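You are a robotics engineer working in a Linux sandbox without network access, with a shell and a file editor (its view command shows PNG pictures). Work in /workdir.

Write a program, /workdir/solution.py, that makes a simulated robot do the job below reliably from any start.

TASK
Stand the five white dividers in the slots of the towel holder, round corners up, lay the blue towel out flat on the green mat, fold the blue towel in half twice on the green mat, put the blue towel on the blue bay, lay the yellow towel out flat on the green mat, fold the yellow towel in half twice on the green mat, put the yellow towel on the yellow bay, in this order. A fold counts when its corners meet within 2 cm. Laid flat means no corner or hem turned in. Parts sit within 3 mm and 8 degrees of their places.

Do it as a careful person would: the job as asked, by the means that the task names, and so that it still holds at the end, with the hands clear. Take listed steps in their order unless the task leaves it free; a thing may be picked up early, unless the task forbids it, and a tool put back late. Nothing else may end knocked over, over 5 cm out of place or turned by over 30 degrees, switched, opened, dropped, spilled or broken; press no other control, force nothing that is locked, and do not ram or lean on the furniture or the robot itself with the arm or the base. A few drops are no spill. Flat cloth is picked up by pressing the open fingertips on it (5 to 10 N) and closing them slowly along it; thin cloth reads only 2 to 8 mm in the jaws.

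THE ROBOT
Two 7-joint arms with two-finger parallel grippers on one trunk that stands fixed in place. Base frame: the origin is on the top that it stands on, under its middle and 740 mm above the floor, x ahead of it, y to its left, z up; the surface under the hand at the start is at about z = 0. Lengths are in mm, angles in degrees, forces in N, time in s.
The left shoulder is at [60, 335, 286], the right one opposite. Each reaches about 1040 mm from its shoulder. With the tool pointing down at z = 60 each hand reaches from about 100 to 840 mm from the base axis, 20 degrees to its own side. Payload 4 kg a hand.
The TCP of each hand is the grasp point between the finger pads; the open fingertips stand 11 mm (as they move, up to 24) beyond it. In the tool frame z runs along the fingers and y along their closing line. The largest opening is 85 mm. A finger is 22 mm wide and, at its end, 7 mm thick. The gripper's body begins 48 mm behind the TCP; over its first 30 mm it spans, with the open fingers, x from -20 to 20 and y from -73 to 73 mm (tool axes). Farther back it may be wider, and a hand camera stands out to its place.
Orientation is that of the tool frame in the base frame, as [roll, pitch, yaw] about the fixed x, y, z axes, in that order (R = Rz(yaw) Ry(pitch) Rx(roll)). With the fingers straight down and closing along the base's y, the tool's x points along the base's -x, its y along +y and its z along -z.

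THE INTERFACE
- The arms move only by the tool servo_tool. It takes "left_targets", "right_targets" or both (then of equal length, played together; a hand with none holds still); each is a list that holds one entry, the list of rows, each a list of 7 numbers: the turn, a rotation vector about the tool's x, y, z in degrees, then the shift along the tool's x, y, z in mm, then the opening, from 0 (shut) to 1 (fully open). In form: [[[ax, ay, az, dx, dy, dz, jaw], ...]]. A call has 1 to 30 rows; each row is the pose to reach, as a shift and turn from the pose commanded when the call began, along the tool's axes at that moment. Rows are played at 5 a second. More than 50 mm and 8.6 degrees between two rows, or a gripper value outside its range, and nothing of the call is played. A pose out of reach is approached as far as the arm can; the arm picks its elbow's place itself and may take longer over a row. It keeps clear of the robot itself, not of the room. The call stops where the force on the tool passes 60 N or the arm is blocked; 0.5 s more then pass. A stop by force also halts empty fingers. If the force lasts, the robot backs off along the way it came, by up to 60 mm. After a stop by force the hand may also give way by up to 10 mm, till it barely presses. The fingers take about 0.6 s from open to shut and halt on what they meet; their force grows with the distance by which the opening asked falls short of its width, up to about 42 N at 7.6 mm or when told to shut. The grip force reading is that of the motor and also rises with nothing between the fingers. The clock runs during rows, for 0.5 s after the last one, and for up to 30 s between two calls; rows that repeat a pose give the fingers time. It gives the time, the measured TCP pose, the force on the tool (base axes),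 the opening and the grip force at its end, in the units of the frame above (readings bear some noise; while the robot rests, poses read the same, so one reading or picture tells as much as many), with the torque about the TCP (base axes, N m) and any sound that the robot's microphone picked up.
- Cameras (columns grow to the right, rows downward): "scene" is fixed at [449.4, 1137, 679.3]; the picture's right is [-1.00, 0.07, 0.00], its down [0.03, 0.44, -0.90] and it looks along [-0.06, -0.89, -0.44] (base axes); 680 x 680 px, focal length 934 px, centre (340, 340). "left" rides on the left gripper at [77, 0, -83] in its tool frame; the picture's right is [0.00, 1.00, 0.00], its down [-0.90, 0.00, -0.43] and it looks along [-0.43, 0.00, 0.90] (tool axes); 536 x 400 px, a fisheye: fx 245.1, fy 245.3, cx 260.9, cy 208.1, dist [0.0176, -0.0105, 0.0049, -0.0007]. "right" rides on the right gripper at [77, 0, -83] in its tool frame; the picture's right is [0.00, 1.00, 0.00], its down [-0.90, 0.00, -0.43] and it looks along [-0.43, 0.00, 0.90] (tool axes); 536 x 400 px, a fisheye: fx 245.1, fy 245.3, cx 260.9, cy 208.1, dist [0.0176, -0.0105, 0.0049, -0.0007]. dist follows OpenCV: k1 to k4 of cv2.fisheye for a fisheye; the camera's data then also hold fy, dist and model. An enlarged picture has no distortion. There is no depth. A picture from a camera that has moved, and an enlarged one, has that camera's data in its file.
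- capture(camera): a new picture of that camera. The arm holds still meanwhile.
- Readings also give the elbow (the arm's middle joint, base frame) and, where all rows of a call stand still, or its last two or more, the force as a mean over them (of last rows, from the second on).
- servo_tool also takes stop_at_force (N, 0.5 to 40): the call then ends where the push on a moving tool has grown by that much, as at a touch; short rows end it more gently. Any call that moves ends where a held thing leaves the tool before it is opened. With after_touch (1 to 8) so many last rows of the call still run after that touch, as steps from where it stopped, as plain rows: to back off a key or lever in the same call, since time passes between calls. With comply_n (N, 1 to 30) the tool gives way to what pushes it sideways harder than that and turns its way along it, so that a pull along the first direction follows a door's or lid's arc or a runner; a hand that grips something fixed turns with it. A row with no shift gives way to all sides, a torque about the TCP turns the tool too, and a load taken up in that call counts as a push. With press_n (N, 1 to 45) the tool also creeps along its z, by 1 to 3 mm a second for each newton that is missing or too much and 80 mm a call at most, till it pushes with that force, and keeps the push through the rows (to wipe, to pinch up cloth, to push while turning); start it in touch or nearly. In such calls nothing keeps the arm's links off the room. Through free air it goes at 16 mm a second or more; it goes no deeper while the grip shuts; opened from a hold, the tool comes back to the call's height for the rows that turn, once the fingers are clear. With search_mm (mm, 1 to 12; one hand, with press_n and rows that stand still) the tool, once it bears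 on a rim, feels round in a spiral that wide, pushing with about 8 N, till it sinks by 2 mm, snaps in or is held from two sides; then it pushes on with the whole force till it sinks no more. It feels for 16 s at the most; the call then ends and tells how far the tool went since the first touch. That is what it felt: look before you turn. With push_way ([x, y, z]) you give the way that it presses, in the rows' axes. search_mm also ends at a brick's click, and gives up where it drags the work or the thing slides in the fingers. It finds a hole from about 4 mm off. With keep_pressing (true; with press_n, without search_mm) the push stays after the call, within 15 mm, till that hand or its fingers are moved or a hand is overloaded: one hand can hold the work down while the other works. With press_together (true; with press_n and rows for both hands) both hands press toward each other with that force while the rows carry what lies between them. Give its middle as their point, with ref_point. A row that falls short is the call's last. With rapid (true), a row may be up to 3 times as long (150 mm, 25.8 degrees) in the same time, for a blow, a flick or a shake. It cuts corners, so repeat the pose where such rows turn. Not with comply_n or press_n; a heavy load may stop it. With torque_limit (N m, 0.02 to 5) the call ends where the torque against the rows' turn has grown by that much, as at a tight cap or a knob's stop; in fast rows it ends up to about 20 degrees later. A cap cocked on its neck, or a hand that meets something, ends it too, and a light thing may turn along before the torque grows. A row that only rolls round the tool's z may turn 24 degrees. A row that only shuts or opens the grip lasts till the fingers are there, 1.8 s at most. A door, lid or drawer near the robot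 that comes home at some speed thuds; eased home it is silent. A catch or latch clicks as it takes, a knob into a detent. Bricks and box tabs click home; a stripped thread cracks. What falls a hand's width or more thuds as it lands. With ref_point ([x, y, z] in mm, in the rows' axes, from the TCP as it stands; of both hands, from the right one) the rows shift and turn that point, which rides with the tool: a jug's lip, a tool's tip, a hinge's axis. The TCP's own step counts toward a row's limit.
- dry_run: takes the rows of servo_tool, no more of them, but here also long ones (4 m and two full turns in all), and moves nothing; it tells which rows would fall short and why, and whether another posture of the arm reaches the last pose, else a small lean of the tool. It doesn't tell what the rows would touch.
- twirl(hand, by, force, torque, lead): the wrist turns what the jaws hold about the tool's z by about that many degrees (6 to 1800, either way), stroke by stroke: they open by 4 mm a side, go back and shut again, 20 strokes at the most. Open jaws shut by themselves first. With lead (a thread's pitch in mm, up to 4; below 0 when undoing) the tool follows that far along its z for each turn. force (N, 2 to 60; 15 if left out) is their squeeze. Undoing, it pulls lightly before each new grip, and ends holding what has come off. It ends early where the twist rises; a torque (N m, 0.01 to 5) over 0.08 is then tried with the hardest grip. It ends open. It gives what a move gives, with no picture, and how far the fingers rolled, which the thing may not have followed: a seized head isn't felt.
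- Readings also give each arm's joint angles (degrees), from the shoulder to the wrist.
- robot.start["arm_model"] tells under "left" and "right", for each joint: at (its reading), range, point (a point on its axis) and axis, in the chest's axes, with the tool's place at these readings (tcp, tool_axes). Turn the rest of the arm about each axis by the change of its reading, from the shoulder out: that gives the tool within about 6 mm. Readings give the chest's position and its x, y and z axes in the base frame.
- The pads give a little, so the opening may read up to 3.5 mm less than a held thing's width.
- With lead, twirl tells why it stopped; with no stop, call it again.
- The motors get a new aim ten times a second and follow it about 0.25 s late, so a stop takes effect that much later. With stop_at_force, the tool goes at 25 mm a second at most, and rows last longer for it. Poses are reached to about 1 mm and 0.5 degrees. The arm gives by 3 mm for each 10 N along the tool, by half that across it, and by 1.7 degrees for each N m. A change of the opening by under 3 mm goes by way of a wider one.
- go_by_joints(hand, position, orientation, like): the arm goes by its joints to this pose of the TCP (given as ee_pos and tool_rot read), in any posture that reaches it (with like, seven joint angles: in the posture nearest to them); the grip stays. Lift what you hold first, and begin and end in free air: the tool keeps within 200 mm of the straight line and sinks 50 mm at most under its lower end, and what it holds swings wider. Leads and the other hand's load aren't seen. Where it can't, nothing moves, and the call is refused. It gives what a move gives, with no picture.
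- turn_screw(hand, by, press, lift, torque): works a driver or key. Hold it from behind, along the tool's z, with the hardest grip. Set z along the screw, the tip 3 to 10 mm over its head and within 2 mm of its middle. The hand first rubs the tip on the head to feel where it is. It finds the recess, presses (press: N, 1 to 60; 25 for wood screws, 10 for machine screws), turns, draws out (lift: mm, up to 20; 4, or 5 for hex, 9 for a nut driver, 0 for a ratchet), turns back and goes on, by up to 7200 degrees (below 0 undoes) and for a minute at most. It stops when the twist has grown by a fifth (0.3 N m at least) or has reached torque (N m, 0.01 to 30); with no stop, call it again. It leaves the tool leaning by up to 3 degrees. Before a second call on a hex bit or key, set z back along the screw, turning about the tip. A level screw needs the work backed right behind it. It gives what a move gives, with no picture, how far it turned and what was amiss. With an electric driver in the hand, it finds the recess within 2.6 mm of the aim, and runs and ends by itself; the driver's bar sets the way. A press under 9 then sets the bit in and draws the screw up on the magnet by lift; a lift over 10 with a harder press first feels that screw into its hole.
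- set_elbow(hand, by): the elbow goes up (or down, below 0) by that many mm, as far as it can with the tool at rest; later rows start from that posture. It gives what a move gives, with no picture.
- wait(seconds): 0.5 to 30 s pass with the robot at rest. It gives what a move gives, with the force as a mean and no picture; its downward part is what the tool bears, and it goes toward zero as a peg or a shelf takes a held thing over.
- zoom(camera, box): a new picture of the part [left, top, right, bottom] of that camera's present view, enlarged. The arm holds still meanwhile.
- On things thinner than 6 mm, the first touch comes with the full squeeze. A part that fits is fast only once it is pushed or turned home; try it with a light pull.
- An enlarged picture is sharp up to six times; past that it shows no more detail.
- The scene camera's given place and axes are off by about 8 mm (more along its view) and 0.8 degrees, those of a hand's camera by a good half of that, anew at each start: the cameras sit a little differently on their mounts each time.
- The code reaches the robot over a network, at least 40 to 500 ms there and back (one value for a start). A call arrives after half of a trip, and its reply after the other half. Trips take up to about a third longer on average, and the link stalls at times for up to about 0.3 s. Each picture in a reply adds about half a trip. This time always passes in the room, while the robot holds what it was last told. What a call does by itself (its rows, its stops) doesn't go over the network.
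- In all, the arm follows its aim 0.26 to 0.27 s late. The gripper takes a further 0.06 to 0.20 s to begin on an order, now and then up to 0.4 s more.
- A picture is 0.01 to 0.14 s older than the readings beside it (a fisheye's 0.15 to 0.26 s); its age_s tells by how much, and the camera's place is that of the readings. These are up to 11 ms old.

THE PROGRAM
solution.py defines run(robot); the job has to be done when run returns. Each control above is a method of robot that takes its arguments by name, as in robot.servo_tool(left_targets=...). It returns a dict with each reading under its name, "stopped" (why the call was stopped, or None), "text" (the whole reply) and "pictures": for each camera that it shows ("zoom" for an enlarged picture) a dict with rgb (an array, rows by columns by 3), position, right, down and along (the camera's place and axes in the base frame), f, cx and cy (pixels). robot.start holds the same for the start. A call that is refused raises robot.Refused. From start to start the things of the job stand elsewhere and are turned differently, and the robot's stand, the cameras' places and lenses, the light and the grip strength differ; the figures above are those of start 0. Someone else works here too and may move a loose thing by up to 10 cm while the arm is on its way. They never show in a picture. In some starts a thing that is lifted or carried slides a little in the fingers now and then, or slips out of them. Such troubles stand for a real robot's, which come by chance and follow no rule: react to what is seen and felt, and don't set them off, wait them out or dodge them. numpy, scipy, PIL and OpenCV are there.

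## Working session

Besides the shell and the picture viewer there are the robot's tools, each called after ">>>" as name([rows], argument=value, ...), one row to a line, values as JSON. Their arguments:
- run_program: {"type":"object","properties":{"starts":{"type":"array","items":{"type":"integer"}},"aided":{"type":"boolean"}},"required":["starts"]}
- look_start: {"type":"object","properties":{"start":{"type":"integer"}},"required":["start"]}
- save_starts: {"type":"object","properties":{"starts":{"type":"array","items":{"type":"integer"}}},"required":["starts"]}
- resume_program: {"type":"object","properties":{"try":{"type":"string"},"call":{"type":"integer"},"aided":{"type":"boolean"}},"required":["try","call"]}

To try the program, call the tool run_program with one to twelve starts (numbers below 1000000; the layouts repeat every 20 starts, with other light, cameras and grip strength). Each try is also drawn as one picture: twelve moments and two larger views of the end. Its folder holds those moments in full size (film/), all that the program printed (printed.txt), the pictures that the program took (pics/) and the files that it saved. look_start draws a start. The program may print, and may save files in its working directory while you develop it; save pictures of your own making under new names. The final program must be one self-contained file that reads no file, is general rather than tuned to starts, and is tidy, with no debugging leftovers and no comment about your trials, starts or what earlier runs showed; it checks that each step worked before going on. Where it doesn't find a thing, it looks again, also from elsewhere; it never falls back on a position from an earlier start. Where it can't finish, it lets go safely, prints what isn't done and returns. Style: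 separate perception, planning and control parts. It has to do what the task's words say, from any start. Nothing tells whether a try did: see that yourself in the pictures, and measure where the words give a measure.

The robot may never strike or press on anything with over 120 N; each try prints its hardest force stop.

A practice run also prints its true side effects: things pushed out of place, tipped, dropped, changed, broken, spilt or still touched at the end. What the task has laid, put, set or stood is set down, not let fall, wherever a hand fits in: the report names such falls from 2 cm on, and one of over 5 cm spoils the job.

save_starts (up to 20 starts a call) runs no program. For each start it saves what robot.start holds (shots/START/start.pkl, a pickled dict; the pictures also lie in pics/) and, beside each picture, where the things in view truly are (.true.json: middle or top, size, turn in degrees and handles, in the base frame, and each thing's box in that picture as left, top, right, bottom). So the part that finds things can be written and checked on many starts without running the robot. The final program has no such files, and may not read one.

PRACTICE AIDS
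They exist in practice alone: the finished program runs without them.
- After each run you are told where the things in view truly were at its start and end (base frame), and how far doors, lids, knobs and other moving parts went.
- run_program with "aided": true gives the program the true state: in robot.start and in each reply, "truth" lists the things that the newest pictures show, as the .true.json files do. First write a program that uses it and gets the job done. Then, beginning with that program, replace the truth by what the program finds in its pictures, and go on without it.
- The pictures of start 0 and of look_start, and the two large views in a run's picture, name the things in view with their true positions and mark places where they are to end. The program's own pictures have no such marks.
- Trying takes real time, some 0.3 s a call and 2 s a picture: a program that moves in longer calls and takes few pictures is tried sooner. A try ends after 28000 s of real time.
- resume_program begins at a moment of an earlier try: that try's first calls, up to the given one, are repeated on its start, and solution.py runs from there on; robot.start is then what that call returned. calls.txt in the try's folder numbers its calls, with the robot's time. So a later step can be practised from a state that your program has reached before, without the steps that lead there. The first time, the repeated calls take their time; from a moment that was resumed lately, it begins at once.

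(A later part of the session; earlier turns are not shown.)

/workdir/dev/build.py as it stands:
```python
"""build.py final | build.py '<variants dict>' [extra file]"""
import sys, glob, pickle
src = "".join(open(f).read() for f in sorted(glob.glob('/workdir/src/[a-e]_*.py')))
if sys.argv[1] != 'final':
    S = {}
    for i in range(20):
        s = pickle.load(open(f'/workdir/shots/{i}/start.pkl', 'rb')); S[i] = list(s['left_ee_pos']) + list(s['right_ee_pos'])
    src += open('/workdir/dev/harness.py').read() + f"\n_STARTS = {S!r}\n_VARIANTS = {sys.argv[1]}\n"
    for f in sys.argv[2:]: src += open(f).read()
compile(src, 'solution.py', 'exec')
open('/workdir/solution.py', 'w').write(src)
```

```bash
cd /workdir && cat src/e_job.py
```

```text
# ---------------------------------------------------------------------------------------------
# The job
# ---------------------------------------------------------------------------------------------

def lookouts(hand):
    """Places to look down from, on this hand's side of the table first."""
    return [np.array([x, y * SIDE[hand]]) for x, y in ((440.0, 300.0), (380.0, 0.0),
                                                      (600.0, 380.0), (330.0, 420.0), (600.0, 0.0))]


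class Table:
    """Where the mat and the holder are; finding the mat also calibrates the hand cameras."""

    def __init__(self, arms):
        self.arms = arms
        arms.travel({h: overhead_pose(arms.mount[h], lookouts(h)[0], 480.0, 90.0 * SIDE[h], 0.0)
                     for h in HANDS})
        found = find_mat([arms.look(hand, 40.0) for hand in HANDS])
        if not found:
            raise Setback("the green mat is not in view")
        self.mat, self.mat_size = found
        for hand, other in (HANDS, HANDS[::-1]):
            views = []
            for q in calibration_poses(hand, arms.mount[hand], self.mat):
                arms.move([{hand: q, other: rest_pose(other)}])
                views.append(arms.look(hand, 38.0))
            arms.mount[hand], self.mat, self.mat_size = calibrate(views, arms.mount[hand], *find_mat(views))
            arms.rest(hand)
        self.find_holder()

    def find_holder(self):
        self.holder = self.search("right", find_holder, "towel holder")

    def holder_stayed(self, view):
        """Refresh the holder's place from a view; False if it is not about where it was."""
        before = self.holder
        self.holder = fit_holder(view, before) or before
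        return self.holder is not before and length(self.holder.origin - before.origin) < 8

    def search(self, hand, finder, name):
        for place in lookouts(hand):
            found = finder(self.arms.look_from(hand, place, 450.0, 180.0 * SIDE[hand]))
            if found:
                return found
        raise Setback(f"the {name} is not in view")


class Dividers:
    """Moves the dividers from their stand into the holder's slots with the right hand."""
    hand = "right"

    def __init__(self, arms, table):
        self.arms, self.table = arms, table
        self.places = []

    def fill(self, slot):
        """Stand a divider in a slot; one that has slipped may have landed there by itself."""
        for _ in range(8):
            try:
                divider = self._in_slot(slot) if _ else None
                if divider and self._seated(divider, slot):
                    return
                offset = self._take(divider, HOLDER_FLOOR) if divider else self._take(self._next_in_stand(), STAND_FLOOR)
                self._insert(slot, offset)
            except Setback as setback:
                print(f"divider: {setback}")
                self.arms.go(self.hand, altered(self.arms.pose(self.hand), jaw=DIVIDER_JAW))
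        raise Setback("a divider could not be stood in its slot")

    def _look_along(self, place, floor):
        self.arms.travel({self.hand: divider_pose(place.child(3.0, 0.0), floor + 72, DIVIDER_JAW)}, height=140.0)
        return self.arms.look(self.hand, 32.0)

    def _sight(self, guess, floor):
        """Look at a place from above and return the frame of the divider that stands there."""
        for _ in range(3):
            found = find_top_edge(self._look_along(guess, floor), guess, floor + DIVIDER_HEIGHT)
            if not found:
                return None
            along, across = np.abs(guess.local(found.origin))
            if along < 6 and across < 2.5 and abs(found.angle - guess.angle) < 2:
                break
            guess = found
        return found

    def _next_in_stand(self):
        for _ in range(3):
            while self.places:
                found = self._sight(self.places[0], STAND_FLOOR)
                if found:
                    self.places = [found.child(0.0, STAND_PITCH * i) for i in range(len(self.places))]
                    return found
                self.places.pop(0)
            stand = self.table.search(self.hand, find_stand, "divider stand")
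            self.places = [stand.child(0.0, STAND_PITCH * i) for i in range(-2, 3)]
        raise Setback("no divider is left in the stand")

    def _in_slot(self, slot):
        """The frame of the divider that stands in or on a slot, or None."""
        for _ in range(3):
            view = self._look_along(self.table.holder.child(*slot), HOLDER_FLOOR)
            if self.table.holder_stayed(view):
                return find_top_edge(view, self.table.holder.child(*slot), HOLDER_FLOOR + DIVIDER_HEIGHT)
            self.table.find_holder()
        raise Setback("the holder does not stay in its place")

    def _seated(self, divider, slot):
        """Whether a divider is in line with its slot and, by a light press on it, fully down."""
        arms, place = self.arms, self.table.holder.child(*slot)
        top = pose(divider.origin, HOLDER_FLOOR + DIVIDER_HEIGHT + tip_reach(0.0), place.angle - 180, 0.0)
        arms.go(self.hand, altered(top, rise=18), step=15.0)
        touched = arms.go(self.hand, altered(top, rise=-5), step=3.0, stop_at_force=3.0)
        proud = arms.pose(self.hand)[Z] - top[Z]
        arms.go(self.hand, altered(top, rise=30))
        print("seated", place.local(divider.origin), divider.angle - place.angle, touched, proud)
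        return touched and proud < 2.5 and np.abs(place.local(divider.origin)).max() < 3.5

    def _take(self, divider, floor):
        """Grip and lift a standing divider; returns how far off its middle it is held."""
        arms, hand = self.arms, self.hand
        grip = divider_pose(divider, floor, DIVIDER_JAW)
        arms.go(hand, altered(grip, rise=45), step=20.0)
        if arms.go(hand, grip, step=5.0, stop_at_force=5.0):
            raise Setback("the fingers met something on their way down")
        arms.settle(hand, grip)
        arms.go(hand, *[altered(grip, jaw=0.0)] * 3)
        if not 2.0 < arms.opening(hand) < 9.0:
            raise Setback("no divider between the fingers")
        held = arms.pose(hand)
        arms.go(hand, altered(held, rise=TRAVEL_Z - held[Z]), step=20.0)
        return divider.local(held[XY])[0]

    def _insert(self, slot, offset):
        arms, hand, table = self.arms, self.hand, self.table
        for _ in range(4):
            arms.travel({hand: divider_pose(table.holder.child(*slot), TRAVEL_Z - DIVIDER_HELD, 0.0)}, step=35.0)
            if not table.holder_stayed(arms.look(hand, 36.0)):
                table.find_holder()
                continue
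            aim = table.holder.child(*slot).child(offset, 0.0)
            above = divider_pose(aim, HOLDER_RAIL + 16, 0.0)
            arms.go(hand, above, step=20.0)
            arms.settle(hand, above)
            arms.go(hand, divider_pose(aim, HOLDER_FLOOR - 5, 0.0), step=3.0, stop_at_force=5.0)
            print("seat", arms.pose(hand)[Z] - DIVIDER_HELD - HOLDER_FLOOR)
            if arms.pose(hand)[Z] - DIVIDER_HELD < HOLDER_FLOOR + 4 or self._feel_in(aim):
                arms.go(hand, *[altered(arms.pose(hand), jaw=DIVIDER_JAW)] * 2)
                return
        raise Setback("the divider does not go into its slot")

    def _feel_in(self, aim):
        """Dip one corner into the slot, slide it to the slot's end, then lower the other corner."""
        arms, hand, tilt = self.arms, self.hand, 6.0
        bottom = arms.pose(hand)[Z] - DIVIDER_HELD
        arms.go(hand, divider_pose(aim, bottom + 18, 0.0), divider_pose(aim, bottom + 18, 0.0, tilt, -5.0), step=8.0)
        arms.go(hand, divider_pose(aim, HOLDER_FLOOR - 8, 0.0, tilt, -5.0), step=3.0, stop_at_force=4.0)
        floor = arms.pose(hand)[Z] - divider_pose(aim, 0.0, 0.0, tilt)[Z]
        arms.go(hand, divider_pose(aim, floor + 2.5, 0.0, tilt, -5.0))
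        touched = arms.go(hand, divider_pose(aim, floor + 2.5, 0.0, tilt, 7.0), step=0.6, stop_at_force=1.5)
        shift = (arms.pose(hand)[XY] - divider_pose(aim, 0.0, 0.0, tilt)[XY]) @ way(aim.angle) - 0.3
        print("feel", floor, touched, shift)
        if touched:
            arms.go(hand, divider_pose(aim, floor + 2.5, 0.0, tilt, shift), divider_pose(aim, floor + 2.5, 0.0, 0.0, shift),
                    divider_pose(aim, floor - 8, 0.0, 0.0, shift), step=2.0, stop_at_force=7.0)
            print("seat2", arms.pose(hand)[Z] - DIVIDER_HELD - floor)
        return touched


class Towel:
    """Spreads one towel on the mat, folds it twice and lays it in its bay."""

    def __init__(self, arms, table, colour):
        self.arms, self.table, self.colour = arms, table, colour
        self.place = None
        self.folds = 0
        self.tugs = 0

    @property
    def work(self):
        return self.table.mat.child(10.0, 0.0)

    def finish(self):
        """Look, then take the step that the towel's state calls for, until it lies in its bay."""
        steps = (self._fold_once, self._fold_again, self._put_away)
        for _ in range(ROUNDS):
            try:
                cloth = self._survey()
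                on_mat = box_distance(self.table.mat.local(cloth.points), self.table.mat_size).max() < 0
                if cloth.is_neat(self.folds, self.work.angle) and (on_mat or self.folds == 2):
                    steps[self.folds](cloth)
                    self.folds, self.tugs = self.folds + 1, 0
                    if self.folds == len(steps):
                        return
                else:
                    self._spread(cloth)
            except Setback as setback:
                print(f"{self.colour} towel: {setback}")
                self._let_go()
        raise Setback(f"the {self.colour} towel could not be finished")

    def _outline(self, view):
        return find_cloth(view, self.colour, (1 + self.folds) * LAYER, self.table.holder)

    def _survey(self):
        """The towel's whole outline, seen from straight above."""
        arms, hand = self.arms, "left"
        height, spread = ((430.0, 30.0), (370.0, 28.0), (310.0, 25.0))[self.folds]
        arms.rest("right")
        cloth = None
        for yaw, extra in ((180.0, 0.0), (180.0, 50.0), (120.0, 100.0), (230.0, 100.0)):
            if self.place is None:
                self.place = self.table.search(hand, self._outline, f"{self.colour} towel").middle
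            view = arms.look_from(hand, self.place, height + extra, self.work.angle + yaw, spread + extra / 12)
            cloth = self._outline(view)
            self.place = cloth.middle if cloth else None
            if cloth and not cloth.hidden.any() and length(cloth.middle - view.eye[:2]) < 80:
                break
        if not cloth:
            raise Setback(f"the {self.colour} towel is not in view")
        return cloth

    def _pinch(self, holds, pinch):
        paths = together({hand: pinch_path(hold, pinch) for hand, hold in holds.items()})
        self.arms.travel({hand: altered(q, rise=40) for hand, q in paths[0].items()}, height=130.0)
        self.arms.move(paths[:2], step=12.0)
        self.arms.move(paths, press_n=8.0)
        print("pinch", [self.arms.opening(h) for h in holds])
        if not all(map(self.arms.holds, holds)):
            raise Setback("the pinch caught no cloth")

    def _let_go(self):
        """Open the hands, after trailing down on the mat whatever one of them holds aloft."""
        arms = self.arms
        with suppress(Setback):
            aloft = [h for h in HANDS if arms.holds(h) and arms.pose(h)[Z] > 70]
            if len(aloft) == 1:
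                arms.rest(*(h for h in HANDS if h not in aloft))
            if aloft:
                now = {h: arms.pose(h) for h in aloft}
                shift = self.work.origin - np.mean([q[XY] for q in now.values()], axis=0)
                onward = shift + 110 * way(self.work.angle)
                arms.travel({h: altered(q, shift) for h, q in now.items()}, height=240.0, step=25.0)
                arms.move([{h: altered(q, onward, 50 - q[Z]) for h, q in now.items()}], step=20.0)
        with suppress(Setback):
            arms.move([{h: altered(arms.pose(h), rise=8, jaw=45.0) for h in HANDS if arms.jaw[h] < 20}] * 2)

    def _spread(self, cloth):
        """One step toward a flat towel."""
        doubled = self.folds and cloth.area < 0.65 * TOWEL_SIDE ** 2
        self.folds, self.tugs = 0, self.tugs + 1
        corners = [] if doubled or self.tugs > 4 else free_corners(cloth, self.table.holder)
        pair = neighbouring_corners(corners, self.work.angle)
        if pair:
            self._lay_flat(pair)
        elif corners and corners[0].doubt < 2.7:
            self._free_an_edge(cloth, corners[0])
        else:
            self._shake_out(cloth)
            self.tugs = 0

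    def _shake_out(self, cloth):
        """Lift the towel by a pleat of its top layer, so that folds drop out and corners trail."""
        arms = self.arms
        on_top = [pose(cloth.middle, 3 * LAYER + tip_reach(jaw), 110.0, jaw) for jaw in np.r_[np.full(4, 50.0), np.linspace(50.0, 0.0, 12), 0.0]]
        arms.travel({"left": altered(on_top[0], rise=55)}, height=130.0)
        arms.go("left", on_top[0], step=12.0)
        arms.go("left", *on_top, press_n=6.0)
        if not arms.holds("left"):
            raise Setback("the pinch caught no cloth")
        self._hang_and_trail(cloth)
        self._let_go()

    def _hang_and_trail(self, cloth):
        """Let the towel hang from the left hand, then trail it down on the mat as a kite."""
        arms, track = self.arms, self.work.child(0.0, -20.0, 22.0)
        here, clear = arms.pose("left"), TOWEL_SIDE * np.sqrt(2) + 60
        yaw = track.angle + 90
        start = pose(track.world([-160, 0]), clear, yaw, 0.0)
        arms.go("left", altered(here, rise=40), pose((here[XY] + cloth.middle) / 2, 230.0, here[YAW], 0.0),
                pose((here[XY] + track.origin) / 2, clear + 10, here[YAW], 0.0), *[start] * 5, step=30.0)
        self.place = track.world([50, 0])
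        arms.go("left", pose(track.world([-130, 0]), clear - 65, yaw, 0.0),
                pose(track.world([245, 0]), 35.0, yaw, 0.0), step=25.0)

    def _free_an_edge(self, cloth, corner):
        """Hung from a corner and a point beside the opposite one, the towel lets one edge trail."""
        arms = self.arms
        yaw = hold_on("left", corner, 90.0, 360.0).yaw
        close_up = self._outline(arms.look_from("left", corner.tip, 235.0, yaw))
        same = [c for c in (close_up.corners() if close_up else []) if length(c.tip - corner.tip) < 25]
        if not same:
            raise Setback("the corner is not where it was")
        self._pinch({"left": hold_on("left", same[0], yaw, 360.0)}, CORNER_PINCH)
        self._hang_and_trail(cloth)
        kite = self._outline(arms.look_from("right", self.work.world([-30, -70]), 320.0, self.work.angle - 160))
        if not kite:
            raise Setback("the trailed towel is not in view")
        rim = rim_beside_tail(kite, arms.pose("left")[XY])
        self._pinch({"right": hold_on("right", rim, -180.0)}, CORNER_PINCH)
        track = self.work.child(17.0, 20.0, 28.0)
        yaws = self._yaws_across(track)
        width = self._hang_taut(track, yaws)
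        arms.move([abreast(track, x, z, width, yaws) for x, z in (*TRAIL, (112, 34))], step=20.0)
        self.place = track.world([60, -30])
        self._let_go()

    def _yaws_across(self, track):
        """The hands' yaws once the line between them has been turned across a track."""
        left, right = map(self.arms.pose, HANDS)
        turn = nearest_angle(track.angle + 90 - heading(left - right), 0.0)
        return {"left": left[YAW] + turn, "right": right[YAW] + turn}

    def _hang_taut(self, track, yaws):
        """Lift what both hands hold and draw it taut; returns the distance between the hands."""
        arms = self.arms
        now = {h: arms.pose(h) for h in HANDS}
        edge = now["left"][XY] - now["right"][XY]
        lying = Frame(now["right"][XY] + edge / 2, heading(edge) - 90)
        slack = max(length(edge) - 20, 202.0)
        arms.move([{h: altered(q, rise=25) for h, q in now.items()},
                   abreast(lying, 0, 200, slack, {h: q[YAW] for h, q in now.items()}),
                   *[abreast(track, -60, 340, slack, yaws)] * 3], step=25.0)
        arms.move([abreast(track, -60, 340, slack + 60, yaws)], step=2.0, stop_at_force=2.0)
        print("width", length(arms.pose("left")[XY] - arms.pose("right")[XY]))
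        return length(arms.pose("left")[XY] - arms.pose("right")[XY]) - 3

    def _lay_flat(self, pair):
        """Take up one edge by its corners and trail the hanging towel down on the mat."""
        arms, work = self.arms, self.work
        ahead = heading(pair["left"].tip - pair["right"].tip) - 90
        self._pinch({h: hold_on(h, pair[h], ahead + 200 * SIDE[h]) for h in HANDS}, CORNER_PINCH)
        square = {h: nearest_angle(work.angle + 90, yaw, 180.0) for h, yaw in self._yaws_across(work).items()}
        yaws = {h: square[h] + 15 * SIDE[h] for h in HANDS}
        width = self._hang_taut(work, yaws)
        depth = (TOWEL_SIDE - width) / np.sqrt(2)
        ends = {h: laying_path(Hold(work.world(np.array([1, SIDE[h]]) * TOWEL_SIDE / 2), work.angle + 180 + 45 * SIDE[h], square[h] + 45 * SIDE[h]), depth, 0) for h in HANDS}
        arms.move([abreast(work, x, z, width, yaws) for x, z in TRAIL], step=20.0)
        arms.move(together(ends), step=8.0)
        self.place = work.origin

    def _fold(self, holds, goals, pinch, laid):
        """Pinch edges, carry them over to their goals and lay them down."""
        arms = self.arms
        self._pinch(holds, pinch)
        ends = {h: laying_path(goal, laid, pinch.layers) for h, goal in goals.items()}
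        arms.move(together({h: arc(arms.pose(h), end[0]) for h, end in ends.items()}))
        arms.move(together(ends), step=7.0)

    def _fold_once(self, cloth):
        """Both hands carry the near corners over to the far ones."""
        quad = cloth.quad(self.work.angle)
        holds, goals = {}, {}
        for hand, near, far in (("left", 3, 2), ("right", 0, 1)):
            holds[hand] = hold_on(hand, Corner(quad[near], inward_at(quad, near), 0.0), 45.0 * SIDE[hand])
            beyond = quad[far] + FOLD_BEYOND * unit(quad[far] - quad[near])
            goals[hand] = hold_on(hand, Corner(beyond, inward_at(quad, far), 0.0), holds[hand].yaw + 90 * SIDE[hand])
        self._fold(holds, goals, CORNER_PINCH, CORNER_LAID)
        self.place = (quad[1] + quad[2] + 2 * cloth.middle) / 4

    def _fold_again(self, cloth):
        """The left hand carries the strip's left end over to its right end."""
        quad = cloth.quad(self.work.angle)
        start, end = (quad[far] + END_BIAS * TOWEL_SIDE / 2 * unit(quad[near] - quad[far]) for near, far in ((3, 2), (0, 1)))
        hold = hold_on("left", Corner(start, heading(end - start), 0.0), 180.0)
        self._fold({"left": hold}, {"left": Hold(end, hold.inward + 180, hold.yaw)}, END_PINCH, END_LAID)
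        self.place = (quad[0] + quad[1] + 2 * cloth.middle) / 4

    def _put_away(self, cloth):
        """Carry the folded towel by all layers of its open edge and trail it into its bay."""
        arms, hand = self.arms, "right"
        arms.rest("left")
        box, size = bounding_box(cloth.points, self.work.angle)
        hold = hold_on(hand, Corner(box.world([STACK_BIAS, -size[1] / 2]), box.angle + 90, 0.0), -180.0)
        self._pinch({hand: hold}, STACK_PINCH)
        depth = STACK_PINCH.depth
        hang = size[1] - depth + 25
        arms.go(hand, hold.finger_at(1, depth + 10, 55, 0.0, STACK_PINCH.last_lean), hold.finger_at(1, hang, hang, 0.0),
                hold.finger_at(1, hang, hang + 105, 0.0), step=15.0)
        bay = self.table.holder.child(*BAYS[self.colour])
        goal = Hold(bay.world([0.0, -STACK_BIAS]), bay.angle, hold.yaw + nearest_angle(bay.angle - hold.inward, 0.0))
        arms.go(hand, *[goal.finger_at(1, BAY_TOUCH, hang + 105, 0.0)] * 3, step=25.0)
        arms.go(hand, goal.finger_at(1, BAY_TOUCH, HOLDER_FLOOR + hang, 0.0), step=18.0)
        arms.go(hand, goal.finger_at(1, BAY_TOUCH, HOLDER_FLOOR + hang - 15, 0.0),
                goal.finger_at(1, BAY_TOUCH - 35, HOLDER_FLOOR + hang - 40, 0.0),
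                goal.finger_at(1, BAY_END, HOLDER_FLOOR + BAY_Z, 0.0), step=9.0)
        arms.go(hand, *[goal.finger_at(1, BAY_END + 8, HOLDER_FLOOR + BAY_Z + 4, 60.0)] * 2,
                goal.finger_at(1, BAY_END - 20, HOLDER_FLOOR + BAY_Z + 14, 60.0), step=6.0)
        view = arms.look_from(hand, bay.origin, 330.0, bay.angle - 180, 24.0)


def run(robot):
    arms = Arms(robot)
    table = Table(arms)
    dividers = Dividers(arms, table)
    try:
        for slot in SLOTS:
            dividers.fill(slot)
    except Setback as e:
        print("GAVE UP", e)
    for colour in COLOURS:
        Towel(arms, table, colour).finish()
    arms.rest(*HANDS)
COLOURS = ("blue", "yellow")
ROUNDS = 14
```

```bash
cd /workdir && cat dev/harness.py && cat dev/tw.py && cat dev/v.py | head -80 && cat dev/off.py && python3 dev/build.py '{}'
```

```text
# ======================= development harness (not part of the final program) ====================
import builtins, pickle, sys, time, traceback
np.set_printoptions(precision=1, suppress=True, linewidth=250, legacy="1.25")
_LOG = []
def _fmt(a):
    if isinstance(a, (float, np.floating)): return "%.1f" % a
    if isinstance(a, (list, tuple, np.ndarray)): return "[" + " ".join(_fmt(v) for v in a) + "]"
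    if hasattr(a, "__dataclass_fields__"): return _fmt([getattr(a, k) for k in a.__dataclass_fields__])
    return str(a)
def print(*a):
    with open("log.txt", "a") as f: builtins.print("#", len(_LOG), *map(_fmt, a), file=f)
class _Robot:
    def __init__(self, robot):
        self._r = robot; self.start = robot.start; self.Refused = robot.Refused; self.hook = None
    def __getattr__(self, name):
        def call(**kw):
            st = [f.name for f in traceback.extract_stack()[:-1] if f.filename == traceback.extract_stack()[-1].filename]
            where = "/".join(n for n in st if n not in ("run", "move", "go", "_run", "<lambda>"))
            if self.hook: kw = self.hook(self._r, name, kw, where) or kw
            r = getattr(self._r, name)(**kw)
            keep = {k: v for k, v in r.items() if k not in ("pictures", "text")}
            keep["pictures"] = {c: {k: v for k, v in p.items() if k != "rgb"} for c, p in r.get("pictures", {}).items()}
            extra = [l for l in r["text"].split("\n") if not l.startswith(("left_", "right_", "chest", "clock", "left joints", "right joints", "hardest", "stops so")) and "as much as was asked" not in l and "times;" not in l and l != "taken"]
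            _LOG.append((name, where, kw, keep))
            if extra: print("NOTE", where, extra)
            return r
        return call
_real_run = run
def run(robot):
    t0 = time.time()
    key = min(_STARTS, key=lambda k: np.linalg.norm(np.subtract(_STARTS[k], robot.start["left_ee_pos"] + robot.start["right_ee_pos"])))
    var = {**_VARIANTS.get("all", {}), **_VARIANTS.get(key, {})}
    print("variant", key, var); globals().update(var)
    wrapped = _Robot(robot)
    try:
        globals().get("_custom_run", _real_run)(wrapped)
    except Exception:
        print("CRASH", traceback.format_exc())
    finally:
        print("real", time.time() - t0)
        pickle.dump((_LOG, {k: v for k, v in robot.start.items()}), open("calls.pk", "wb"))
"""tw.py RUN [starts]: log + towel truth at each picture in the towel part"""
import sys, glob, re, numpy as np
sys.path.insert(0,'/workdir/dev'); from v import *
run=sys.argv[1]
if run=='-': run=sorted(glob.glob('/workdir/runs/*'))[-1].split('/')[-1][:3]
starts=sys.argv[2].split(',') if len(sys.argv)>2 and sys.argv[2]!='-' else sorted([d.split('start')[-1] for d in glob.glob(f'/workdir/runs/{int(run):03d}_*')],key=int)
pat=sys.argv[3] if len(sys.argv)>3 else 'survey|put_away|peek'
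for s in starts:
    d=folder(run,s); print('== start',s)
    lines=[]
    for l in open(d+'/log.txt'):
        m=re.match(r'# (\d+) ',l)
        if m: n=int(m.group(1))
        if m or 'Error' in l or 'Setback:' in l or 'line' in l: lines.append((n+.5,l.rstrip()[:210]))
    for n,(name,where,kw,r) in enumerate(calls(d)[0],1):
        if name=='zoom' and re.search(pat,where):
            for t in r.get('truth') or []:
                if 'own_corners' in t and t['centre'][1]<300:
                    c=np.array(t['own_corners']); D=np.linalg.norm(c[:,None]-c[None],axis=2); D2=np.linalg.norm(c[:,None,:2]-c[None,:,:2],axis=2)
                    lines.append((n,f"  T{n} {where.split('/')[0]} {t['name'][:4]} c{np.array(t['centre']).astype(int)} top{t['top_z']:.0f} open{t['lies_open']} "+' '.join(str(x) for x in c.astype(int))+(f" max3d {D.max():.0f} xy {D2.max():.0f}" if D.max()<100 else '')))
    for _,l in sorted(lines,key=lambda x:x[0]): print(l)
"""v.py pics RUN:START:n,n,n ... [size cols]   | v.py calls RUN START a b | v.py where RUN START pattern"""
import sys, glob, pickle, numpy as np, cv2, re, json
np.set_printoptions(precision=1, suppress=True, linewidth=250, legacy="1.25")
def folder(run, start):
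    if run == '-': run = sorted(glob.glob('/workdir/runs/*'))[-1].split('/')[-1][:3]
    return glob.glob(f'/workdir/runs/{int(run):03d}_*start{start}')[0] if start != '-' else glob.glob(f'/workdir/runs/{int(run):03d}_*')[0]
_c = {}
def calls(d):
    if d not in _c: _c[d] = pickle.load(open(d + '/calls.pk', 'rb'))
    return _c[d]
def picture(d, n):
    log = calls(d)[0]
    shots = [i + 1 for i, c in enumerate(log) if c[0] in ('zoom', 'capture')]
    files = [f for f in sorted(glob.glob(d + '/pics/*.png'), key=lambda f: int(f.split('/')[-1].split('_')[0])) if not f.split('/')[-1].startswith('000')]
    files = files[-len(shots):]
    return files[shots.index(n)]
def tile(d, n, size, mark=True):
    name, where, kw, r = calls(d)[0][n - 1]
    im = cv2.imread(picture(d, n)); p = list(r['pictures'].values())[0]
    im = np.clip(im * (235 / np.percentile(im, 99)), 0, 255).astype(np.uint8)
    s = size / im.shape[1]; im = cv2.resize(im, (size, size), interpolation=cv2.INTER_AREA)
    for t in (r.get('truth') or []) if mark else []:
        for i, c in enumerate(t.get('own_corners', [])):
            v = np.array(c) - p['position']; z = v @ p['along']
            if z > 10:
                u = (int(s * (p['cx'] + p['f'] * (v @ p['right']) / z)), int(s * (p['cy'] + p['f'] * (v @ p['down']) / z)))
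                cv2.circle(im, u, 2, (0, 0, 255), -1); cv2.putText(im, str(i), (u[0] + 4, u[1]), 0, 0.4, (0, 0, 255), 1)
    cv2.putText(im, f"s{d.split('start')[-1]} #{n} {'/'.join(where.split('/')[-4:-2])}", (4, 14), 0, 0.42, (0, 0, 0), 3)
    cv2.putText(im, f"s{d.split('start')[-1]} #{n} {'/'.join(where.split('/')[-4:-2])}", (4, 14), 0, 0.42, (255, 255, 255), 1)
    return im
def sheet(ims, cols, out='/workdir/pics/sheet.jpg'):
    cols = min(cols, len(ims))
    while len(ims) % cols: ims.append(np.zeros_like(ims[0]))
    cv2.imwrite(out, np.vstack([np.hstack(ims[i:i + cols]) for i in range(0, len(ims), cols)]))
if __name__ == '__main__':
    a = sys.argv[1:]
    if a[0] == 'pics':
        nums = [int(x) for x in a[1:] if x.isdigit()] + [380, 4][len([x for x in a[1:] if x.isdigit()]):]
        ims = []
        for spec in [x for x in a[1:] if ':' in x]:
            run, starts, sel = spec.split(':')
            for start in starts.split(','):
                d = folder(run, start)
                for x in sel.split(','):
                    ns = [int(x)] if x.isdigit() else [i + 1 for i, c in enumerate(calls(d)[0]) if c[0] in ('zoom', 'capture') and re.search(x, c[1])]
                    ims += [tile(d, n, nums[0], 'nomark' not in a) for n in ns]
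        sheet(ims, nums[1]); print(len(ims), 'tiles')
    if a[0] == 'calls':
        d = folder(a[1], a[2]); log = calls(d)[0]
        for n in range(int(a[3]), min(len(log), int(a[4])) + 1):
            name, where, kw, r = log[n - 1]
            out = [n, name[:5], where[-44:], {k: v for k, v in kw.items() if 'targets' not in k and k not in ('box', 'seconds')} or '']
            for h in ('left', 'right'):
                if f'{h}_targets' in kw: out += [h[0], len(kw[f'{h}_targets'][0]), np.array(r[f'{h}_ee_pos']), 'F', np.array(r[f'{h}_ft_force']), 'o', r[f'{h}_opening']]
            if len(a) > 5 and name == 'zoom': out += [(t['name'][:12], t.get('middle', t.get('top')), t.get('turn')) for t in r.get('truth', []) if re.search(a[5], t['name'])]
            print(*out)
"""offline helpers: rebuild Views of a run"""
import sys, glob, types, pickle, numpy as np, cv2
sys.path.insert(0,'/workdir/dev')
from v import folder, calls, picture, sheet
S = types.ModuleType('S'); sys.modules['S'] = S
exec("".join(open(f).read() for f in sorted(glob.glob('/workdir/src/[a-e]_*.py'))), S.__dict__)
class Run:
    def __init__(self, run, start, cal=True):
        self.d = folder(run, start); self.log, st = calls(self.d)
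        self.arms = S.Arms(types.SimpleNamespace(start=st))
        f = self.d + '/mounts.pk'
        try: m = pickle.load(open(f, 'rb'))
        except FileNotFoundError:
            m = {}
            for h in S.HANDS:
                ns = [n for n in self.shots(r'^__init__/look$|alibrat') if self.log[n-1][2]['camera'] == h][-6:]
                vs = [self.view(n) for n in ns]
                mt = S.calibrate(vs, self.arms.mount[h], *S.find_mat(vs))[0]; m[h] = (mt.place, mt.axes)
            pickle.dump(m, open(f, 'wb'))
        self.arms.mount = {h: S.Mount(*v) for h, v in m.items()}
    def shots(self, pat):
        import re
        return [i+1 for i, c in enumerate(self.log) if c[0] == 'zoom' and re.search(pat, c[1])]
    def truth(self, n, name): return [t for t in self.log[n-1][3].get('truth') or [] if name in t['name']]
    def view(self, n):
        name, where, kw, r = self.log[n-1]; h = kw['camera']
        self.arms.reading = self.log[n-2][3]; self.arms.jaw[h] = min(85, self.arms.opening(h))
        p = dict(r['pictures']['zoom']); p['rgb'] = cv2.imread(picture(self.d, n))[:, :, ::-1]
        return S.View(p, self.arms.pose(h), self.arms.mount[h])
```

>>> run_program(starts=[9,10,11,12], aided=true)

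```text
start 9: the program ran to its end; ended at 672 s after 327 calls; force stops 0; side effects: none; picture: runs/019_start9/film.png
truly, at the start (base frame, mm): white divider middle [580.0, -417.0, 44.0], turned 13.0 degrees; white divider middle [571.0, -376.0, 44.0], turned 13.0 degrees; white divider middle [562.0, -335.0, 44.0], turned 13.0 degrees; white divider middle [553.0, -294.0, 44.0], turned 13.0 degrees; white divider middle [544.0, -253.0, 44.0], turned 13.0 degrees; blue towel middle [281.0, 348.0, 23.0], its own corners [[221.0, 386.0, 3.0], [297.0, 330.0, 4.0], [364.0, 234.0, 12.0], [226.0, 411.0, 38.0]], 27% lying open; green mat top [365.0, 60.0, 0.0], turned -90.0 degrees; blue bay top [305.0, -237.0, 12.0], turned -90.0 degrees; yellow towel middle [481.0, 348.0, 23.0], its own corners [[421.0, 386.0, 3.0], [497.0, 330.0, 4.0], [566.0, 236.0, 12.0], [426.0, 409.0, 37.0]], 27% lying open; yellow bay top [305.0, -433.0, 12.0], turned -90.0 degrees; divider stand middle [562.0, -335.0, 9.0], turned 13.0 degrees; wooden towel holder middle [315.0, -335.0, 13.0], turned -90.0 degrees
truly, at the end (base frame, mm): white divider middle [312.0, -531.0, 50.0], turned 0.0 degrees; white divider middle [409.0, -434.0, 50.0], turned 90.0 degrees; white divider middle [312.0, -336.0, 50.0], turned 0.0 degrees; white divider middle [409.0, -237.0, 50.0], turned 90.0 degrees; white divider middle [312.0, -141.0, 50.0], turned 0.0 degrees; blue towel middle [313.0, -242.0, 27.0], its own corners [[248.0, -305.0, 20.0], [250.0, -296.0, 15.0], [262.0, -312.0, 41.0], [240.0, -297.0, 21.0]], 26% lying open; green mat top [365.0, 60.0, 0.0], turned -90.0 degrees; blue bay top [306.0, -238.0, 12.0], turned -90.0 degrees; yellow towel middle [317.0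, -442.0, 28.0], its own corners [[279.0, -508.0, 21.0], [256.0, -506.0, 16.0], [264.0, -506.0, 35.0], [246.0, -494.0, 28.0]], 27% lying open; yellow bay top [306.0, -433.0, 12.0], turned -90.0 degrees; divider stand middle [562.0, -335.0, 9.0], turned 13.0 degrees; wooden towel holder middle [316.0, -336.0, 13.0], turned -90.0 degrees

start 10: the program ran to its end; ended at 780 s after 338 calls; force stops 0; side effects: none; picture: runs/019_start10/film.png
truly, at the start (base frame, mm): white divider middle [570.0, -441.0, 44.0], turned 3.0 degrees; white divider middle [567.0, -399.0, 44.0], turned 3.0 degrees; white divider middle [565.0, -357.0, 44.0], turned 3.0 degrees; white divider middle [562.0, -315.0, 44.0], turned 3.0 degrees; white divider middle [560.0, -273.0, 44.0], turned 3.0 degrees; blue towel middle [281.0, 348.0, 23.0], its own corners [[221.0, 386.0, 3.0], [297.0, 330.0, 4.0], [364.0, 234.0, 12.0], [226.0, 411.0, 38.0]], 27% lying open; green mat top [365.0, 60.0, 0.0], turned -90.0 degrees; blue bay top [305.0, -237.0, 12.0], turned -90.0 degrees; yellow towel middle [481.0, 348.0, 23.0], its own corners [[421.0, 386.0, 3.0], [497.0, 330.0, 4.0], [566.0, 236.0, 12.0], [426.0, 409.0, 37.0]], 27% lying open; yellow bay top [305.0, -433.0, 12.0], turned -90.0 degrees; wooden towel holder middle [315.0, -335.0, 13.0], turned -90.0 degrees; divider stand middle [565.0, -357.0, 9.0], turned 3.0 degrees
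truly, at the end (base frame, mm): white divider middle [311.0, -532.0, 50.0], turned 0.0 degrees; white divider middle [409.0, -434.0, 50.0], turned 90.0 degrees; white divider middle [313.0, -336.0, 50.0], turned 0.0 degrees; white divider middle [409.0, -238.0, 50.0], turned 90.0 degrees; white divider middle [312.0, -141.0, 50.0], turned 0.0 degrees; blue towel middle [316.0, -244.0, 28.0], its own corners [[256.0, -303.0, 21.0], [254.0, -298.0, 15.0], [259.0, -310.0, 39.0], [239.0, -294.0, 21.0]], 26% lying open; green mat top [365.0, 60.0, 0.0], turned -90.0 degrees; blue bay top [306.0, -239.0, 12.0], turned -90.0 degrees; yellow towel middle [311.0, -448.0, 27.0], its own corners [[248.0, -500.0, 25.0], [243.0, -502.0, 18.0], [255.0, -503.0, 45.0], [236.0, -496.0, 29.0]], 26% lying open; yellow bay top [306.0, -434.0, 12.0], turned -90.0 degrees; divider stand middle [565.0, -357.0, 9.0], turned 3.0 degrees; wooden towel holder middle [316.0, -336.0, 13.0], turned -90.0 degrees

start 11: the program ran to its end; ended at 679 s after 327 calls; force stops 0; side effects: none; picture: runs/019_start11/film.png
truly, at the start (base frame, mm): white divider middle [594.0, -413.0, 44.0], turned 6.0 degrees; white divider middle [589.0, -371.0, 44.0], turned 6.0 degrees; white divider middle [585.0, -329.0, 44.0], turned 6.0 degrees; white divider middle [580.0, -288.0, 44.0], turned 6.0 degrees; white divider middle [576.0, -246.0, 44.0], turned 6.0 degrees; blue towel middle [281.0, 348.0, 23.0], its own corners [[221.0, 386.0, 3.0], [297.0, 330.0, 4.0], [364.0, 234.0, 12.0], [226.0, 411.0, 38.0]], 27% lying open; green mat top [365.0, 60.0, 0.0], turned -90.0 degrees; blue bay top [305.0, -237.0, 12.0], turned -90.0 degrees; yellow towel middle [481.0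, 348.0, 23.0], its own corners [[421.0, 386.0, 3.0], [497.0, 330.0, 4.0], [566.0, 236.0, 12.0], [426.0, 409.0, 37.0]], 27% lying open; yellow bay top [305.0, -433.0, 12.0], turned -90.0 degrees; wooden towel holder middle [315.0, -335.0, 13.0], turned -90.0 degrees; divider stand middle [585.0, -329.0, 9.0], turned 6.0 degrees
truly, at the end (base frame, mm): white divider middle [312.0, -530.0, 50.0], turned 0.0 degrees; white divider middle [408.0, -433.0, 50.0], turned 90.0 degrees; white divider middle [311.0, -335.0, 50.0], turned 0.0 degrees; white divider middle [408.0, -238.0, 50.0], turned 90.0 degrees; white divider middle [310.0, -140.0, 50.0], turned 0.0 degrees; blue towel middle [310.0, -243.0, 25.0], its own corners [[248.0, -298.0, 20.0], [254.0, -314.0, 18.0], [261.0, -309.0, 43.0], [237.0, -297.0, 24.0]], 26% lying open; green mat top [365.0, 60.0, 0.0], turned -90.0 degrees; blue bay top [305.0, -238.0, 12.0], turned -90.0 degrees; yellow towel middle [314.0, -432.0, 26.0], its own corners [[273.0, -500.0, 20.0], [244.0, -492.0, 33.0], [279.0, -503.0, 41.0], [241.0, -487.0, 37.0]], 28% lying open; yellow bay top [305.0, -433.0, 12.0], turned -90.0 degrees; divider stand middle [585.0, -329.0, 9.0], turned 6.0 degrees; wooden towel holder middle [315.0, -335.0, 13.0], turned -90.0 degrees

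start 12: the program ran to its end; ended at 810 s after 366 calls; force stops 0; side effects: none; picture: runs/019_start12/film.png
truly, at the start (base frame, mm): white divider middle [632.0, -395.0, 44.0], turned 26.0 degrees; white divider middle [613.0, -358.0, 44.0], turned 26.0 degrees; white divider middle [594.0, -320.0, 44.0], turned 26.0 degrees; white divider middle [576.0, -283.0, 44.0], turned 26.0 degrees; white divider middle [557.0, -245.0, 44.0], turned 26.0 degrees; blue towel middle [281.0, 348.0, 23.0], its own corners [[221.0, 386.0, 3.0], [297.0, 330.0, 4.0], [364.0, 234.0, 12.0], [226.0, 411.0, 38.0]], 27% lying open; green mat top [365.0, 60.0, 0.0], turned -90.0 degrees; blue bay top [305.0, -237.0, 12.0], turned -90.0 degrees; yellow towel middle [481.0, 348.0, 23.0], its own corners [[421.0, 386.0, 3.0], [497.0, 330.0, 4.0], [566.0, 236.0, 12.0], [426.0, 409.0, 37.0]], 27% lying open; yellow bay top [305.0, -433.0, 12.0], turned -90.0 degrees; divider stand middle [594.0, -320.0, 9.0], turned 26.0 degrees; wooden towel holder middle [315.0, -335.0, 13.0], turned -90.0 degrees
truly, at the end (base frame, mm): white divider middle [310.0, -531.0, 50.0], turned 0.0 degrees; white divider middle [408.0, -434.0, 50.0], turned 90.0 degrees; white divider middle [311.0, -336.0, 50.0], turned 0.0 degrees; white divider middle [408.0, -239.0, 50.0], turned 90.0 degrees; white divider middle [311.0, -140.0, 50.0], turned 0.0 degrees; blue towel middle [316.0, -243.0, 27.0], its own corners [[252.0, -305.0, 21.0], [251.0, -306.0, 15.0], [262.0, -309.0, 40.0], [239.0, -294.0, 34.0]], 26% lying open; green mat top [365.0, 60.0, 0.0], turned -90.0 degrees; blue bay top [305.0, -238.0, 12.0], turned -90.0 degrees; yellow towel middle [310.0,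 -438.0, 27.0], its own corners [[246.0, -499.0, 22.0], [246.0, -493.0, 16.0], [252.0, -504.0, 39.0], [238.0, -494.0, 25.0]], 25% lying open; yellow bay top [305.0, -433.0, 12.0], turned -90.0 degrees; divider stand middle [594.0, -320.0, 9.0], turned 26.0 degrees; wooden towel holder middle [315.0, -335.0, 13.0], turned -90.0 degrees
```

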